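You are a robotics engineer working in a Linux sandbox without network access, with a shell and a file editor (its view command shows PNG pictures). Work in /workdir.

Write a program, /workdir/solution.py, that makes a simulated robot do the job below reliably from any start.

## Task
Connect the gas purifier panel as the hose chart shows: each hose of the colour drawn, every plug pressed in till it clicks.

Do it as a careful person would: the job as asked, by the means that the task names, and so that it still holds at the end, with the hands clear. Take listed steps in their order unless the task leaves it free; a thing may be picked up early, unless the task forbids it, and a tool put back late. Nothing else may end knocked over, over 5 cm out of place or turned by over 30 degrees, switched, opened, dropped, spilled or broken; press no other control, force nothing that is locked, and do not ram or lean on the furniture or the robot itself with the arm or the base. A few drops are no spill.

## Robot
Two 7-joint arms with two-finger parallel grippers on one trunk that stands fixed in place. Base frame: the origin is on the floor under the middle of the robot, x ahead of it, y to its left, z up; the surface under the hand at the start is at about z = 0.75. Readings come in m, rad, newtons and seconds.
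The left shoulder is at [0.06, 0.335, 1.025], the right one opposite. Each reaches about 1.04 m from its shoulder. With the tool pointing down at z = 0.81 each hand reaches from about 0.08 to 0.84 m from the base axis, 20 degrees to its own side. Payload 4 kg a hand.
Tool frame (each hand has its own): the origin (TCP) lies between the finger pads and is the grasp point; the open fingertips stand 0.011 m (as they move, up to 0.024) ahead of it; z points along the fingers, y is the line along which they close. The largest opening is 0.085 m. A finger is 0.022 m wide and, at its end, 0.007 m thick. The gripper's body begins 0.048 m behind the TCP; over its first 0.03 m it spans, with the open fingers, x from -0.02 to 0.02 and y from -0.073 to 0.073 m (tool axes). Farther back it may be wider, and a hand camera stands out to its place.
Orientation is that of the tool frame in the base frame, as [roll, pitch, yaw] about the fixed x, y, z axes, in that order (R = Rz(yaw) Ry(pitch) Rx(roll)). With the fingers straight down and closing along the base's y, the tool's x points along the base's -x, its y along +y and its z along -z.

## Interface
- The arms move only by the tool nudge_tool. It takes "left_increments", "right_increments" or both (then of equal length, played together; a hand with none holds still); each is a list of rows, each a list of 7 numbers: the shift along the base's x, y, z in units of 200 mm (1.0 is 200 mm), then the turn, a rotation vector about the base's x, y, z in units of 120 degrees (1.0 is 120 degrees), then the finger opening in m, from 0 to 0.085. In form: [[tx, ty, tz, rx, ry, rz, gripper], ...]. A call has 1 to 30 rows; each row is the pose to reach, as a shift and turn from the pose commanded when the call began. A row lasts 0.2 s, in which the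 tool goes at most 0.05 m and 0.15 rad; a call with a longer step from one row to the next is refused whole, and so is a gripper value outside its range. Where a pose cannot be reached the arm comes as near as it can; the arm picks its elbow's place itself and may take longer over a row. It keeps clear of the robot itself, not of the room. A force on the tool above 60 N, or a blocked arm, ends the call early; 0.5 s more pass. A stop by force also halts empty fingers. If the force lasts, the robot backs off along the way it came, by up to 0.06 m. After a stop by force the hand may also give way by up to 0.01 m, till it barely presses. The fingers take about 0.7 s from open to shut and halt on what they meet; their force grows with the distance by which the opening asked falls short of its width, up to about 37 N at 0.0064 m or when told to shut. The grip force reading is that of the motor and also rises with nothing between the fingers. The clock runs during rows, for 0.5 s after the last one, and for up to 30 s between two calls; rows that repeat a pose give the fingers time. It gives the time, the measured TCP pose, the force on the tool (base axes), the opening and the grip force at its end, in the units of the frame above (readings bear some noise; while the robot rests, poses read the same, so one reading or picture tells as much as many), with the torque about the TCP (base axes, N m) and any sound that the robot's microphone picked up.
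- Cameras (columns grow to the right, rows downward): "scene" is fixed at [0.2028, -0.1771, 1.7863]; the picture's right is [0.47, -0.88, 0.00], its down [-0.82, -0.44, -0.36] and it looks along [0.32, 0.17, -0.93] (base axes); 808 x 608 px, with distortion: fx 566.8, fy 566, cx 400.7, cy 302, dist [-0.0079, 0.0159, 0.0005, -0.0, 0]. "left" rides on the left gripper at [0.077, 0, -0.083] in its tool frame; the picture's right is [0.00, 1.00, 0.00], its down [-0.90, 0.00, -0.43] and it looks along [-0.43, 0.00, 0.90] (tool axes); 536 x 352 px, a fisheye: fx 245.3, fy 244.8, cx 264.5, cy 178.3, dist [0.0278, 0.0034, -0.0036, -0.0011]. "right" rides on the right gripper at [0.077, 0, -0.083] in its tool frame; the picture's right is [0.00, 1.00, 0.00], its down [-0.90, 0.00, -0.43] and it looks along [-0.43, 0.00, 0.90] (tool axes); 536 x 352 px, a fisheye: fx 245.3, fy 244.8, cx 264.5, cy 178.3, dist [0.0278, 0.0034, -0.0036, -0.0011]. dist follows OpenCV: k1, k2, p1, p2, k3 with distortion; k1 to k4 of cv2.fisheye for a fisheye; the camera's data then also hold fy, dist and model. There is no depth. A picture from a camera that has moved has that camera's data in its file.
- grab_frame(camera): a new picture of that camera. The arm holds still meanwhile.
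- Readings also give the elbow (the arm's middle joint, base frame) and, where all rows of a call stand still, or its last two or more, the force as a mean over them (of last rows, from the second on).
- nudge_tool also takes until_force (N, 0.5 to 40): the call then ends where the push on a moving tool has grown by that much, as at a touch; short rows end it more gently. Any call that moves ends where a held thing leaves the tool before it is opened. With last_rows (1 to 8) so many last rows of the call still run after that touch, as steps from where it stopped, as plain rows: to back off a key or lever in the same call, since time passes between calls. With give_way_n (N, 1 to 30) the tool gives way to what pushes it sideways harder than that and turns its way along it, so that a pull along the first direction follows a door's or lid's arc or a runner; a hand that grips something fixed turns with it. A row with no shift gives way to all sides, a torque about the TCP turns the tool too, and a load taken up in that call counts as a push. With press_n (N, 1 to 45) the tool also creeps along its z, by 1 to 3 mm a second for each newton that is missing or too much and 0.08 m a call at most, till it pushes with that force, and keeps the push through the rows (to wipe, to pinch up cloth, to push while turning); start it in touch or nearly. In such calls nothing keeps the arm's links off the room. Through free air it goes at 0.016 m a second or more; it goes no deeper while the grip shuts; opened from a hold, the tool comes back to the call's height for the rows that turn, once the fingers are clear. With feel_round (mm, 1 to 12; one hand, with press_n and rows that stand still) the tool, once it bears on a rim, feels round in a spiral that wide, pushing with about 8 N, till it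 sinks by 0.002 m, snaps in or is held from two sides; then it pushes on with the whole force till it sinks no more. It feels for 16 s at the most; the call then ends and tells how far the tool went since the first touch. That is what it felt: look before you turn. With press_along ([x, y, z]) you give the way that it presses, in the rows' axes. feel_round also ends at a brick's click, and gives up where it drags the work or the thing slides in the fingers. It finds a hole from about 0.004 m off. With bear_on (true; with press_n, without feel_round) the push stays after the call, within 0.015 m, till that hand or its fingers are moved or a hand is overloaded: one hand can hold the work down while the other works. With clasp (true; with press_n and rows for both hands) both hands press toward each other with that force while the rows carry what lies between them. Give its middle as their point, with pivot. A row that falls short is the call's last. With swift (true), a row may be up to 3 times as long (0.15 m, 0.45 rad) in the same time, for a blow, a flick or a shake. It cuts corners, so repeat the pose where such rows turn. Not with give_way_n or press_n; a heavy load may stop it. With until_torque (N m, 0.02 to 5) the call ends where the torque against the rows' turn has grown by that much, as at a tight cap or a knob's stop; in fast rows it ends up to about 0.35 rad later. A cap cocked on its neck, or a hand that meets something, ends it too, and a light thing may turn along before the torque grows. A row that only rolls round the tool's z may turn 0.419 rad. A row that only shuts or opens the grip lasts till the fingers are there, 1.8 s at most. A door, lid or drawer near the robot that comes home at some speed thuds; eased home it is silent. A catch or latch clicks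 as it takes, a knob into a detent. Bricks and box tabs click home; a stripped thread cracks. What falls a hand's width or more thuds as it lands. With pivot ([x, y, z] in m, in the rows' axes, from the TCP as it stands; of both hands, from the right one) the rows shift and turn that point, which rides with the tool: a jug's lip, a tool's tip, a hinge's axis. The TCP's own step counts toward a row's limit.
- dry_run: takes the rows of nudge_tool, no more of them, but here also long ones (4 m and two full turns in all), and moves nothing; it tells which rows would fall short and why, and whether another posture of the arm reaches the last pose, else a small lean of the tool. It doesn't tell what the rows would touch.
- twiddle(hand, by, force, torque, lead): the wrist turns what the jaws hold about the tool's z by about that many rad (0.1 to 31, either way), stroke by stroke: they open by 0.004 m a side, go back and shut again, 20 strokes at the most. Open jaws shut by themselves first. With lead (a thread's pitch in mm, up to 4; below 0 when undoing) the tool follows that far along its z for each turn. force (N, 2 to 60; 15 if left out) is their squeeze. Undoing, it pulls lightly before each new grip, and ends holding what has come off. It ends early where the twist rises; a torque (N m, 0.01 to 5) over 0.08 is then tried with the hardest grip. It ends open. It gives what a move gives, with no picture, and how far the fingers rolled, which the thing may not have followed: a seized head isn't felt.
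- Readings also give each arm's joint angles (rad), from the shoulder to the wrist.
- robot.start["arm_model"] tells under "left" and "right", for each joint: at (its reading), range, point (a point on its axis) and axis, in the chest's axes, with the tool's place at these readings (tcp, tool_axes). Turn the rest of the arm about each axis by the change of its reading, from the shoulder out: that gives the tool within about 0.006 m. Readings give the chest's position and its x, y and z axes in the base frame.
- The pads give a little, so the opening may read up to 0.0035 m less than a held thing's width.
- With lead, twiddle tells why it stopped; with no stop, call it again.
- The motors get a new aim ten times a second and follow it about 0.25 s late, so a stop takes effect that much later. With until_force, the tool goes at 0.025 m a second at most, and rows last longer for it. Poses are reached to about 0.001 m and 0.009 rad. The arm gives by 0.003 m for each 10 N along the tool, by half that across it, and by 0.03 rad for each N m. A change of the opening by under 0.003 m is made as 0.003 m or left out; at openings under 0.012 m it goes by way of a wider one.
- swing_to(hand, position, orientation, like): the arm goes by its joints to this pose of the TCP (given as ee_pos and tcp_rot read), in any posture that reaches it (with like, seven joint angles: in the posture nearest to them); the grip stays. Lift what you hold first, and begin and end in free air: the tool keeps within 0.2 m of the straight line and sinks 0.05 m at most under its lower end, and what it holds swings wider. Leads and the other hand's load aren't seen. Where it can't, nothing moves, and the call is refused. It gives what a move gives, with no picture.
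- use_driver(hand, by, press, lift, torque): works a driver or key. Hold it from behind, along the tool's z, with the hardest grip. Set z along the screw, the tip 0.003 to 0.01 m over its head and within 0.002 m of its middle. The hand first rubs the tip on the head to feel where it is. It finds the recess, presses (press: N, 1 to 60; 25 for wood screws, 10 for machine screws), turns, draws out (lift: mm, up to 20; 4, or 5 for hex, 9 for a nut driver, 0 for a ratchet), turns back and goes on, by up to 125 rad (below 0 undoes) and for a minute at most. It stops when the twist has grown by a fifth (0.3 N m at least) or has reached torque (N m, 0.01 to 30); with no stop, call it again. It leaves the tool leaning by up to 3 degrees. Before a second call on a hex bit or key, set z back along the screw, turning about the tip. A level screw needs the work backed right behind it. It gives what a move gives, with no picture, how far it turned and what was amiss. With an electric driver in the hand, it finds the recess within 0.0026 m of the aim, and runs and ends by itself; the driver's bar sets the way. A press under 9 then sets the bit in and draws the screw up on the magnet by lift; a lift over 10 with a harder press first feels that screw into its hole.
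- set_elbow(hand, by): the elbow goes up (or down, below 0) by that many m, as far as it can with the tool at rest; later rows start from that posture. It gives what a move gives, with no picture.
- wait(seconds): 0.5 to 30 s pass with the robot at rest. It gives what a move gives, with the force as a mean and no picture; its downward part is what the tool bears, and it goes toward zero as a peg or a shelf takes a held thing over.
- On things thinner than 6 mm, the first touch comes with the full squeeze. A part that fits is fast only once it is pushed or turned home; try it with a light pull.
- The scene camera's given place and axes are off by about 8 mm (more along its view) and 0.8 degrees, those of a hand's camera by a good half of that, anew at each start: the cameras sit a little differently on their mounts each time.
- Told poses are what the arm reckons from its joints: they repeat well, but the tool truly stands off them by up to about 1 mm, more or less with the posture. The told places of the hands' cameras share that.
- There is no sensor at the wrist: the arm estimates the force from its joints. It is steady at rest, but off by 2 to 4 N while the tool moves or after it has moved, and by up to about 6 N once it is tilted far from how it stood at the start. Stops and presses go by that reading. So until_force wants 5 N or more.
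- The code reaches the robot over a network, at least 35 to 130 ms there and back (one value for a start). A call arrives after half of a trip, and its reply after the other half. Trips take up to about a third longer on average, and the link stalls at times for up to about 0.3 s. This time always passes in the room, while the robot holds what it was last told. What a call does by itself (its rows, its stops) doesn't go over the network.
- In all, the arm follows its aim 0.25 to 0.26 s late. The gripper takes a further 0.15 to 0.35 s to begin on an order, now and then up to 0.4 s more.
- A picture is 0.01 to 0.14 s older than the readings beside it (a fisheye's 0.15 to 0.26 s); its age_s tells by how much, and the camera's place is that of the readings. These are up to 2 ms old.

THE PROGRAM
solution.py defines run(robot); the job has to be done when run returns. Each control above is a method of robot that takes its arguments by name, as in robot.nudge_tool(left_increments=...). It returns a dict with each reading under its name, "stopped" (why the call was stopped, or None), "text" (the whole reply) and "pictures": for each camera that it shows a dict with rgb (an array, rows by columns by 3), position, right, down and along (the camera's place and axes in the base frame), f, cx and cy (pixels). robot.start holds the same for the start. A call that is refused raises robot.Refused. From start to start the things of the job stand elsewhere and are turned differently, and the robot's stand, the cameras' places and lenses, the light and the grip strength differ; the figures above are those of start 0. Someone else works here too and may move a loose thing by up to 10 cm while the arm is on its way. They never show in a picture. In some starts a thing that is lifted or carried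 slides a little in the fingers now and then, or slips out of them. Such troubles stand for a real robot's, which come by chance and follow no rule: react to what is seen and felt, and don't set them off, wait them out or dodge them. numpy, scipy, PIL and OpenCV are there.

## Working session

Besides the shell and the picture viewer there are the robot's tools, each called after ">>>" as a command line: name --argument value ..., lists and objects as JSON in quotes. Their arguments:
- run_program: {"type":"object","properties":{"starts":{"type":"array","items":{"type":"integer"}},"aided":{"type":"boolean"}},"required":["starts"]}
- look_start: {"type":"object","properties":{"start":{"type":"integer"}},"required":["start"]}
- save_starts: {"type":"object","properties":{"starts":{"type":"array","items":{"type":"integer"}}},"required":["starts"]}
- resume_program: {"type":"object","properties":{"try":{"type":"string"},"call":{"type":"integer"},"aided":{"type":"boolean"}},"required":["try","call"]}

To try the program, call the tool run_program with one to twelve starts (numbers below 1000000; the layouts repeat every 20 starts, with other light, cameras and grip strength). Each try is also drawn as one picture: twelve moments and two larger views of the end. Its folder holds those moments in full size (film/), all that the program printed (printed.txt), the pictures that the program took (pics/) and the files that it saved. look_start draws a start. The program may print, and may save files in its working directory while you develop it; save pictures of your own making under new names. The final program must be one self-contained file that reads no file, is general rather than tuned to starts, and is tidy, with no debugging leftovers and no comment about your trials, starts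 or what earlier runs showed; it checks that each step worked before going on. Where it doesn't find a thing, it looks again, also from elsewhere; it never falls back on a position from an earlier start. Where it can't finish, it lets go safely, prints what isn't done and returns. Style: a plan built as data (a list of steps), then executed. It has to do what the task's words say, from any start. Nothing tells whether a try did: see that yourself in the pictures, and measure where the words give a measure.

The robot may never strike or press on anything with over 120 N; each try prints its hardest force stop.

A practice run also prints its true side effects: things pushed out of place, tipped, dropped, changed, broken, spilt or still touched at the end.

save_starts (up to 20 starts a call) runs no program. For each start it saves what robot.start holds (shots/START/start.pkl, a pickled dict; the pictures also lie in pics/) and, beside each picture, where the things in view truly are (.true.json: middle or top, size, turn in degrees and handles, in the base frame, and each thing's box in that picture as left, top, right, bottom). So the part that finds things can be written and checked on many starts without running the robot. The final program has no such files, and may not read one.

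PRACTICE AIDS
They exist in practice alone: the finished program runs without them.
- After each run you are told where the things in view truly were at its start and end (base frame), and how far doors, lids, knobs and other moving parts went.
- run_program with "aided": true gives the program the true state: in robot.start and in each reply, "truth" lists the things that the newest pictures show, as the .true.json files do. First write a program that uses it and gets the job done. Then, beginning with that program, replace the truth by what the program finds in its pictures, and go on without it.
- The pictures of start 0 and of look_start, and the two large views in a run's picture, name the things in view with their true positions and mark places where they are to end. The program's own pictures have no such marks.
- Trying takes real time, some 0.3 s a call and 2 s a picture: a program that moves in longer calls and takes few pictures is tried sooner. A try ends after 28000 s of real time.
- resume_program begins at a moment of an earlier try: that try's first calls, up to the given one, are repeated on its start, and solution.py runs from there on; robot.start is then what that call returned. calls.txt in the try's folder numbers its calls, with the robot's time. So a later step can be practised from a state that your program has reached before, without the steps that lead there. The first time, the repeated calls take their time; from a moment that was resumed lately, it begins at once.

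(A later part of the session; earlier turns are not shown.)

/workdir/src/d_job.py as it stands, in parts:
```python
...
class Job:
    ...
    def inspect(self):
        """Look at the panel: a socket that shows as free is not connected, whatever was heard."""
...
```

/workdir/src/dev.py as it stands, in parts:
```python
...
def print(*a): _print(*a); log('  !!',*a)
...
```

```bash
cd /workdir && sed -n 320,620p src/d_job.py; cat src/dev.py src/rec.py mk.sh fin.py
```

```text
            view = self.rig.look(hand)
        return view

    def watch(self, colour, hand, roll=0.0, droop=None):
        """Let the hose come to rest in the other hand. Gives two views and the plug that hangs in them."""
        rig, holder = self.rig, OTHER[hand]
        usual, rot, _ = self.hang_pose(holder, roll, droop)
        position = usual
        for attempt in range(1, 5):
            self.go({holder: (position, rot, None), hand: self.watch_pose(hand, 0.14)},
                    {hand: self.watch_pose(hand, 0.035)})
            views = [self.still_view(colour, hand), rig.look(holder)]
            plug = hanging_plug(views, colour, position)
            if plug is None:
                self.go({hand: self.watch_pose(hand, 0.14, 0.09)}, rest=2)
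                views[1] = rig.look(hand)
                plug = hanging_plug(views, colour, position)
            if plug is None:
                # The hose may lie over this hand, or hang out of sight toward the robot.
                rig.move({hand: self.watch_pose(hand, 0.3, 0.02)}, until_force=10)
                position = usual + attempt * np.array([0.02, 0, 0.01])
            elif np.linalg.norm(plug.place - self.station) > 0.045:
                position = position + self.station - plug.place
            else:
                return views, plug
        self.put_down(False)
        raise Trouble(f"no {colour} plug is to be seen hanging")

    def within_grasp(self, hand, plug, tilt):
        """Whether the hand, to catch a plug, would lean neither into the other hand nor too low."""
        return 0.3 < -SIDE[hand] * self.catch_pose(hand, plug, tilt, 0)[1][1, 2] < 0.93

    def catch(self, colour, hand):
        """Take the plug that hangs from the other hand, so that its pin points out of the fingers."""
        rig, side = self.rig, SIDE[hand]
        turning, tilt = self.CATCHES[(self.missed + FORCE_WAY) % len(self.CATCHES)]
        self.missed += 1
        views, plug = self.watch(colour, hand)
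        if turning or not self.within_grasp(hand, plug, tilt):
            note("hanging0", plug)
            # A plug that hangs aslant is turned to lean across the hand's way, not along it.
            rolls = sorted(wrap(side * np.radians([190, -10]) - np.arctan2(plug.axis[1], plug.axis[0])), key=abs)
            views, plug = self.watch(colour, hand, np.clip(rolls[max(turning - 1, 0)], -1.7, 1.7),
                                     plug.place - rig.pose(OTHER[hand])[0])
        note("hanging", plug)
        if not self.within_grasp(hand, plug, tilt):
            raise Trouble(f"the {colour} plug hangs aslant")
        self.go({hand: self.watch_pose(hand, 0.13)}, {hand: self.catch_pose(hand, plug, tilt, 0.12)})
        rig.ease(hand)
        try:
            self.go({hand: self.catch_pose(hand, plug, tilt, 0.045)}, rest=2)
            plug = refit_plug(views + [rig.look(hand)], colour, plug)
            note("hanging2", plug)
            if plug.match[-1] < 0.6 or plug.match.mean() < 0.65:
                raise Trouble(f"the {colour} plug does not hang still")
            self.go({hand: self.catch_pose(hand, plug, tilt, 0)}, step=0.02, rest=2)
            self.close_on(colour, hand, plug)
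        except Trouble:
            rig.move({hand: self.catch_pose(hand, plug, tilt, 0.12)})
            raise
        self.missed = 0
        self.go({hand: (self.station + [0, side * 0.04, 0.04], lean(side * 105, 35), None),
                 OTHER[hand]: (self.station + [0, -side * 0.12, 0.17], lean(-side * 115, 28), None)})

    def close_on(self, colour, hand, plug):
        """Shut the fingers on a hanging plug if both cameras show it between them."""
        rig = self.rig
        position, rot = rig.pose(hand)
        between = fit_plug([rig.look(hand), rig.look(OTHER[hand])], colour, plug.place, plug.axis,
                           [0.005] * 3 + [0.02] * 3)
        note("between", between, None, 1000 * rot.T @ (between.place - plug.place))
        if between.match[0] < 0.6 or np.linalg.norm(between.place - plug.place) > 0.004:
            raise Trouble(f"the {colour} plug gave way to the hand")
        rig.grip(hand, 0)
        aside = np.cross(plug.axis, np.cross(between.place - plug.place, plug.axis))
        held = Plug(rot.T @ (plug.place + 0.7 * aside - position) * [1, 0, 1], unit(rot.T @ plug.axis * [1, 0, 1]), None)
        note("held", held, hand)
        note("after", fit_plug([rig.look(hand), rig.look(OTHER[hand])], colour, plug.place, plug.axis,
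                               [0.005] * 3 + [0.02] * 3))
        if not self.holds(hand) or not abs(self.slide(colour, hand, held)) < 0.003:
            rig.grip(hand, 0.05)
            raise Trouble(f"the fingers did not close well on the {colour} plug")
        self.held[hand] = held

    def slide(self, colour, hand, held):
        """How far the plug in the fingers sits out of its place, toward its pin; infinite if it is turned."""
        view, (position, rot) = self.rig.look(hand), self.rig.pose(hand)
        place, axis = position + rot @ held.place, rot @ held.axis
        sight = unit(place - view.position)
        across = unit(axis - sight * (axis @ sight))
        plug = fit_plug([view], colour, place, axis, [0.005, 0.001, 0.006, 0.02, 0.02, 0.02],
                        np.column_stack([sight, np.cross(across, sight), across]))
        slide = (plug.place - place) @ across / (axis @ across)
        note("slide", held, hand, f"slide {1000 * slide:.1f} far {1000 * (plug.place - place) @ sight:.1f}"
             f" match {plug.match[0]:.2f}")
        return slide if plug.match[0] > 0.5 else np.inf

    def let_hang(self, hand):
        """Let go of a plug, so that it hangs from the other hand."""
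        side = SIDE[hand]
        low = self.station + [0, side * 0.09, 0.06]
        self.go({OTHER[hand]: self.hang_pose(OTHER[hand]), hand: (low, lean(side * 105, 30), None)})
        self.rig.grip(hand, 0.05)
        self.go({hand: (low + [-0.01, side * 0.07, 0.02], None, None)})

    # ---- plugging in

    def plug_pose(self, hand, socket, above, plug=None):
        """The pose that sets the held plug upright, its tip so far above a socket, the camera over free room."""
        plug, arm = plug or self.held[hand], self.rig.arms[hand]
        ahead, aside = SOCKETS[socket] * np.array([1, SIDE[hand]])
        azimuths = (180,) if aside < 0 else (140, 180, 120) if aside < 0.1 else (140, 105) if ahead > 0 else (105,)
        tilt = np.degrees(np.arctan2(plug.axis[0], plug.axis[2])) - self.YIELD
        rot = max((lean(SIDE[hand] * azimuth + np.degrees(self.panel[3]), tilt) for azimuth in azimuths),
                  key=lambda rot: min(arm.stretch(self.socket(socket) + 0.03 * UP, rot), arm.CRAMPED))
        return self.socket(socket) + above * UP - rot @ (plug.place + PLUG_TIP * plug.axis), rot, None

    def beside(self, hand, socket, above):
        """For a hand that holds the other end: out of the way of the work at a socket, with the hose slack."""
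        if self.held[hand] is None:
            return {}
        return {hand: (self.socket(socket) + [0, SIDE[hand] * 0.16, above], lean(SIDE[hand] * 110, 35), None)}

    def approach(self, hand, socket):
        """Bring the held plug over a socket, and see that the socket is still there."""
        other = OTHER[hand]
        for _ in range(3):
            self.go({hand: self.plug_pose(hand, socket, 0.07 if self.held[other] is None else 0.11),
                     **self.beside(other, socket, 0.17)}, rest=2)
            self.rig.ease(hand)
            view = self.rig.look(hand)
            if find_socket(view, self.socket(socket), 0.003) is not None:
                return
            if not self.follow_panel([view, self.rig.look(other)]):
                return

    def plug_in(self, colour, hand, socket):
        """Press the held plug into a socket till it clicks, and let go of it."""
        for spiral in (7, 11):
            self.approach(hand, socket)
            self.go({hand: self.plug_pose(hand, socket, 0.014), **self.beside(OTHER[hand], socket, 0.09)},
                    step=0.03, rest=2)
            held = self.held[hand]
            slide = self.slide(colour, hand, held)
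            if not -0.004 < slide < 0.007:
                self.held[hand] = self.ASKEW
                raise Trouble(f"the {colour} plug has shifted in the fingers")
            if abs(slide) > 0.002:
                self.held[hand] = held._replace(place=held.place + slide * held.axis)
            self.go({hand: self.plug_pose(hand, socket, 0.002)})
            if self.press_home(hand, socket, spiral):
                self.seated[socket] = colour
                self.press_after(hand, socket)
                self.let_go(hand, socket)
                return
            self.go({hand: self.plug_pose(hand, socket, 0.035)}, step=0.015)
        self.held[hand] = self.ASKEW
        raise Trouble(f"the plug did not click into {socket}")

    def depth(self, hand, socket):
        """How far the hand has sunk since the pin's tip was level with the socket."""
        return self.plug_pose(hand, socket, 0)[0][2] - self.rig.pose(hand)[0][2]

    def press_home(self, hand, socket, spiral):
        """Feel for the socket and press; rock a plug that sticks halfway. True if it clicked."""
        rig = self.rig
        rig.press(hand, self.PRESS, feel_round=spiral)
        for degrees in (5, 4, -13, -5):
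            position, rot = rig.pose(hand)
            note("pressed", round(1000 * self.depth(hand, socket), 1), rig.reading.get("heard"))
            if rig.heard("snap") or not 0.004 < self.depth(hand, socket) < 0.016 or not self.holds(hand):
                break
            rig.press(hand, self.PRESS, rot[:, 1] * np.radians(degrees), pivot=list(self.socket(socket) - position))
        return rig.heard("snap")

    def press_after(self, hand, socket):
        """Press once more, since a plug clicks before it is quite home. Fingers that have slid down grip anew first."""
        slid = self.depth(hand, socket) - (PLUG_TIP - PLUG_HALF)
        if slid > 0.0015:
            self.rig.grip(hand, 0.022)
            self.rig.move({hand: (self.rig.pose(hand)[0] + (slid + 0.002) * UP, None, None)})
            self.rig.grip(hand, 0)
        self.rig.press(hand, self.PRESS)
        note("pressed-after", round(1000 * slid, 1), round(1000 * self.depth(hand, socket), 1))

    def let_go(self, hand, socket):
        """Open the fingers and back away, so that the hose slips out between them."""
        self.rig.grip(hand, 0.028)
        self.held[hand] = None
        position, rot = self.rig.pose(hand)
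        position += rot[:, 1] * (rot[:, 1] @ (self.socket(socket) - position))
        out = unit(rot[:, 0] * [1, 1, 0])
        self.go({hand: (position + 0.025 * out + 0.012 * UP, None, None)},
                {hand: (position + 0.06 * out + 0.07 * UP, None, None)}, step=0.02)
        self.go({hand: (position + [-0.08, SIDE[hand] * 0.10, 0.16], None, None)})

    def unplug(self, hand, socket):
        """Pull a plug out again, so that the hose can be taken up afresh."""
        tilt = np.radians(35)
        plug = Plug(self.GRIP_AT, np.array([np.sin(tilt), 0, np.cos(tilt)]), None)
        position, rot, _ = self.plug_pose(hand, socket, PLUG_HALF - PLUG_TIP, plug)
        out = unit(rot[:, 0] * [1, 1, 0])
        self.go({hand: (position + 0.07 * out + 0.15 * UP, rot, 0.025), **self.beside(OTHER[hand], socket, 0.09)})
        self.rig.ease(hand)
        self.go({hand: (position + 0.06 * out + 0.07 * UP, rot, None)},
                {hand: (position + 0.025 * out + 0.012 * UP, rot, None)}, step=0.02)
        self.go({hand: (position, rot, None)}, step=0.005, until_force=15)
        self.rig.grip(hand, 0)
        if not self.holds(hand):
            self.rig.grip(hand, 0.025)
            raise Trouble(f"the fingers missed the plug in {socket}")
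        self.held[hand] = plug
        del self.seated[socket]
        self.rig.move({hand: (position + 0.05 * UP, None, None)}, step=0.01)
        self.rise(False)

    # ---- one hose

    def advance(self, colour, ends):
        """Do next what the state of the hands and the hose calls for."""
        self.untwist()
        holding = self.holding()
        askew = [hand for hand in holding if self.held[hand] is self.ASKEW]
        seated = [hand for hand in HANDS if ends[hand] in self.seated]
        if seated and holding and not askew:
            self.plug_in(colour, holding[0], ends[holding[0]])
        elif seated:
            self.unplug(seated[0], ends[seated[0]])
        elif not holding:
            self.fetch(colour)
        elif len(holding) == 1:
            self.catch(colour, OTHER[holding[0]])
        elif askew:
            self.let_hang(askew[0])
        else:
            first = min(HANDS, key=lambda hand: abs(SOCKETS[ends[hand]][1]))
            self.plug_in(colour, first, ends[first])

    def connect(self, colour, *sockets):
        """Join two sockets by a hose of the colour, unless they are joined."""
        ends = dict(zip(HANDS, sorted(sockets, key=lambda name: -SOCKETS[name][1])))
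        troubles = 0
        while self.open_ends(sockets) and troubles < self.TROUBLES:
            checkpoint(self)
            try:
                self.advance(colour, ends)
            except (Trouble, self.rig.robot.Refused) as trouble:
                print(f"{sockets[0]} to {sockets[1]}: {trouble}")
                troubles += 1
                self.rise(len(self.open_ends(sockets)) == 1)
        self.put_down(len(self.open_ends(sockets)) == 1)

    def open_ends(self, sockets):
        return [name for name in sockets if name not in self.seated]

    def park(self):
        self.go({hand: self.rest_pose(hand) for hand in HANDS})


# The hose chart, from the far sockets to the near ones, so that the hands never reach over hoses that are plugged in.
CHART = [
    ("brown", "OXYGEN OUT", "CARRIER"),
    ("brown", "OXYGEN IN", "MOISTURE OUT"),
    ("brown", "HELIUM", "MOISTURE IN"),
    ("blue", "AIR", "DUST IN"),
    ("blue", "DUST OUT", "FLAME"),
    ("red", "CARBON OUT", "FUEL"),
    ("red", "HYDROGEN", "CARBON IN"),
]
# A step to connect does nothing where the hose is in already, so the repeats only make up for what is left open.
PLAN = [
    (Job.take_posture,),
    (Job.survey,),
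    *[(Job.connect, *hose) for hose in CHART for _ in range(2)],
    (Job.inspect,),
    *[(Job.connect, *hose) for hose in CHART],
    (Job.inspect,),
    (Job.park,),
]


def run(robot):
    job = Job(robot)
    for step, *arguments in PLAN:
        try:
            step(job, *arguments)
        except (Trouble, robot.Refused) as trouble:
            print(f"{step.__name__}: {trouble}")
            if job.station is None:
                break
    for colour, *sockets in CHART:
        if job.open_ends(sockets):
            print(f"not done: the {colour} hose from {sockets[0]} to {sockets[1]}")
REC=[]; STEP=[0]
def _true(place):
    T=[t for t in (REC[0].truth or []) if 'plug' in t['name']]
    if not T: return None
    t=min(T,key=lambda t:np.linalg.norm(t['centre']-place))
    return t if np.linalg.norm(t['centre']-place)<0.03 else None
def note(tag,*a):
    r3=lambda v,k=3:np.round(v,k).tolist()
    if a and isinstance(a[0],Plug):
        pl=a[0]; extra=''
        if len(a)>1 and a[1]:
            p,R=REC[1].rig.pose(a[1]); extra=f'inhand {r3(pl.place*1000,1)} {np.degrees(np.arctan2(pl.axis[0],pl.axis[2])):.1f}'; pl=Plug(p+R@pl.place,R@pl.axis,pl.match)
        t=_true(pl.place); e=''
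        if t:
            y,ti=np.radians([t['yaw'],t['tilt']]); h=np.array([-np.sin(y),np.cos(y),0])
            c=[s*h*np.sin(ti)-UP*np.cos(ti) for s in(1,-1)]; ang=min(np.degrees(np.arccos(min(1,abs(x@pl.axis)))) for x in c)
            e=f"ERR {r3((pl.place+0.002*pl.axis-t['centre'])*1000,1)} ang {ang:.1f} truetilt {t['tilt']}"
        log('  ##',tag,r3(pl.place),f'tilt {np.degrees(np.arccos(-pl.axis[2])):.1f}',None if pl.match is None else r3(pl.match,2),extra,e,*[r3(x,1) if isinstance(x,np.ndarray) else x for x in a[2:]])
    else: log('  ##',tag,*a)
def checkpoint(job):
    if REC[0].n>MAXCALLS: raise SystemExit('too many calls')
    n=REC[0].n+REC[0].base; rig=job.rig; rb=rig.robot; rig.robot=None
    pickle.dump((STEP[0],{k:(v if k!="rig" else {a:(b if a!='arms' else {h:x.__dict__ for h,x in b.items()}) for a,b in v.__dict__.items() if a!='reading'}) for k,v in _plain(job.__dict__).items()}),open(f'state_{n}.pkl','wb')); rig.robot=rb
    log('== checkpoint',n,'step',STEP[0],{h:(v if v is None else 'askew' if v is Job.ASKEW else 'along') for h,v in job.held.items()},len(job.seated),[np.round(rig.reading[h+'_joint angles'],1).tolist() for h in HANDS])
def _plain(x):
    if isinstance(x,Plug): return ('PLUG',*x)
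    if isinstance(x,dict): return {k:_plain(v) for k,v in x.items()}
    if isinstance(x,list): return [_plain(v) for v in x]
    return x
def _rich(x):
    if isinstance(x,tuple) and len(x) and isinstance(x[0],str) and x[0]=='PLUG': return Plug(*x[1:])
    if isinstance(x,str) and x==Job.ASKEW: return Job.ASKEW
    if isinstance(x,dict): return {k:_rich(v) for k,v in x.items()}
    if isinstance(x,list): return [_rich(v) for v in x]
    return x
_print=print
def print(*a): _print(*a); log('  !!',*a)
def run(robot):
    rec=Recorder(robot); rec.base=0; first=0
    if RESUME:
        first,d=pickle.load(open(f'/workdir/runs/{RESUME[0]}/state_{RESUME[1]}.pkl','rb')); rec.base=RESUME[1]
        rec.start=dict(robot.start,arm_model=pickle.load(open('/workdir/shots/0/start.pkl','rb'))['arm_model'])
        job=Job(rec); r=d.pop('rig'); arms=r.pop('arms'); r.pop('robot'); job.rig.__dict__.update(r); job.__dict__.update(_rich(d))
        for h in HANDS: job.rig.arms[h].__dict__.update(arms[h])
    else: job=Job(rec)
    REC[:]=[rec,job]
    if EXPERIMENT: return EXPERIMENT(job)
    for i,(step,*arguments) in enumerate(PLAN):
        if i<first or (STOP and STOP<=i<len(PLAN)-1): continue
        if CYCLE and i>1: globals()['FORCE_WAY']=(i//2+int(job.panel[0]*1000))%2+2; log('== way',FORCE_WAY)
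        STEP[0]=i; log('==== step',i,step.__name__,arguments)
        try: step(job,*arguments)
        except (Trouble,rec.Refused) as e: print('STEP FAILED',step.__name__,e)
    job.rig.look('left'); job.rig.look('right')
    _print('open',job.open_ends(SOCKETS),'real',round(time.time()-rec.t0))

# ================= development harness (not part of the final program)
import pickle, time, os, traceback
LOG=[]
def log(*a):
    if not LOG: LOG.append(open('trace.txt','w',buffering=1))
    LOG[0].write(' '.join(map(str,a))+'\n')
class Recorder:
    def __init__(s,robot):
        s._r=robot; s.Refused=robot.Refused; s.start=robot.start; s.n=0; s.truth=robot.start.get('truth'); s.t0=time.time(); s.last=robot.start
        s.f=open('log.pkl','wb'); pickle.dump(('start',{},robot.start),s.f)
    def __getattr__(s,name):
        def call(**kw):
            t=time.time()
            try: r=getattr(s._r,name)(**kw)
            except s.Refused as e:
                log(f'      [refused {name}: {e}]'); raise
            s.n+=1; pickle.dump((name,kw,r),s.f); s.f.flush()
            if r.get('truth'): s.truth=r['truth']
            if 't' in r: s.last=r
            extra=[l for l in r['text'].split('\n') if not l.startswith(('t:','left_','right_','chest','left joints','right joints'))] if name!='grab_frame' else kw['camera']
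            hs=[h for h in ('left','right') if h+'_increments' in kw or kw.get('hand')==h]
            log(f"      [{s.n} {name} t={r.get('t','')} real={time.time()-s.t0:.0f}(+{time.time()-t:.1f})",*[f"{h[0]}:{np.round(r[h+'_ee_pos'],3).tolist()} w={r[h+'_width']} F={r[h+'_contact_force']}" for h in hs],extra or '',']')
            return r
        return call
#!/bin/bash
# usage: mk.sh 'RESUME=("019_start6",55); STOP=3'
cd /workdir; (cat src/[a-d]_*.py src/rec.py src/dev.py; echo 'RESUME=STOP=EXPERIMENT=None; FORCE_WAY=CYCLE=0; MAXCALLS=750'; echo "$1") > solution.py; python3 -m py_compile solution.py
"""build the clean program"""
import re,glob
s=''.join(open(f).read() for f in sorted(glob.glob('src/[a-d]_*.py')))
out=[];depth=0
for l in s.split('\n'):
    if depth or re.match(r'\s*(note|checkpoint)\(',l):
        depth+=l.count('(')-l.count(')'); continue
    out.append(l)
s='\n'.join(out).replace('(self.missed + FORCE_WAY)','self.missed')
open('solution.py','w').write(s)
print(len(out),'lines; long:',[i+1 for i,l in enumerate(out) if len(l)>120])
```

```bash
cd /workdir && python3 - <<'E'
from ed import edit
import inspect
print(inspect.getsource(edit))
E
python3 fin.py; ./mk.sh 'MAXCALLS=1000'; cat ev.py | head -40; cat tr.sh
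```

```text
def edit(p,pairs):
    s=open(p).read()
    for a,b in pairs:
        if isinstance(a,tuple):
            assert s.count(a[0])==1,a; i=s.index(a[0]); j=s.index(a[1],i); s=s[:i]+b+s[j:]
        else:
            assert s.count(a)==1,(a,s.count(a)); s=s.replace(a,b)
    open(p,'w').write(s)

1211 lines; long: [1001]
"""compact event list: ev.py RUN from_call to_call"""
import re,sys
run,a,b=sys.argv[1],int(sys.argv[2]),int(sys.argv[3]); n=0; pics=[]; out=[]
for l in open(f'runs/{run}/trace.txt'):
    l=re.sub(r"'[^']*stops so far[^']*',? ?",'',l)
    m=re.match(r' +\[(\d+) (\w+)',l)
    if m:
        n=int(m[1])
        if not a<=n<=b: continue
        if m[2]=='grab_frame': pics.append(f'{n}{l.split()[-2][0]}')
        elif re.search(r'out of reach|stopped in row \d+ \(\w+ hand\): the (force|arm)|thud|slip|left the',l):
            w=re.search(r"\['(.*)",l); w=w[1] if w else l; w=re.sub(r'hand out of reach, approached as far as the arm can: row \d+ |\(1 is at the shoulder\)','',w)
            out.append(f'{n}:{w[:90].strip()}')
        continue
    if not a<=n<=b: continue
    if l.startswith('===='): out.append('\n'+l.strip()[5:].replace("'",''))
    elif l.startswith('== way'): out.append(l.strip()[3:])
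    elif l.startswith('== check'): out.append('\n c'+l.split()[2]+' '+''.join(x[1] if x!='None' else '-' for x in re.findall(r"(None|'as|'al)",l)[:2] and [y if y=='None' else y[1:] for y in re.findall(r"(None|'as|'al)",l)[:2]]))
    elif '!!' in l: out.append(' '.join(pics)+' !!'+l.split(': ',1)[-1].strip()[:45]); pics=[]
    elif re.search(r'## (lying|hanging2?) ',l):
        m=re.search(r'## (\w+) (\[.*?\]) tilt (\S+)',l); tt=re.search(r'truetilt (\d+)',l)
        out.append(' '.join(pics)+f" {m[1][0]}{m[1][7:]}{m[2].replace(' ','')} t{float(m[3]):.0f}/{tt[1] if tt else '?'}"); pics=[]
    elif '## pressed' in l: out.append('p'+l.split()[2]+('*' if 'snap' in l else '')); pics=[]
    elif '## held' in l: out.append('held'); pics=[]
    elif '## untwist' in l: out.append('untwist')
print(' '.join(out)[:5000])
#!/bin/bash
# tr.sh RUN a b : trace between two calls, shortened
awk -v a=$2 -v b=$3 '{ if (match($0,/^ +\[[0-9]+ /)) { n=substr($1,2)+0 } if (n>=a && n<=b) print }' runs/$1/trace.txt | sed 's/real=[0-9]*([^)]*)//; s/nudge_tool//; s/; the commanded pose is now the measured one//; s/grab_frame t= */pic /; s/^ *//' | cut -c1-${4:-260}
```

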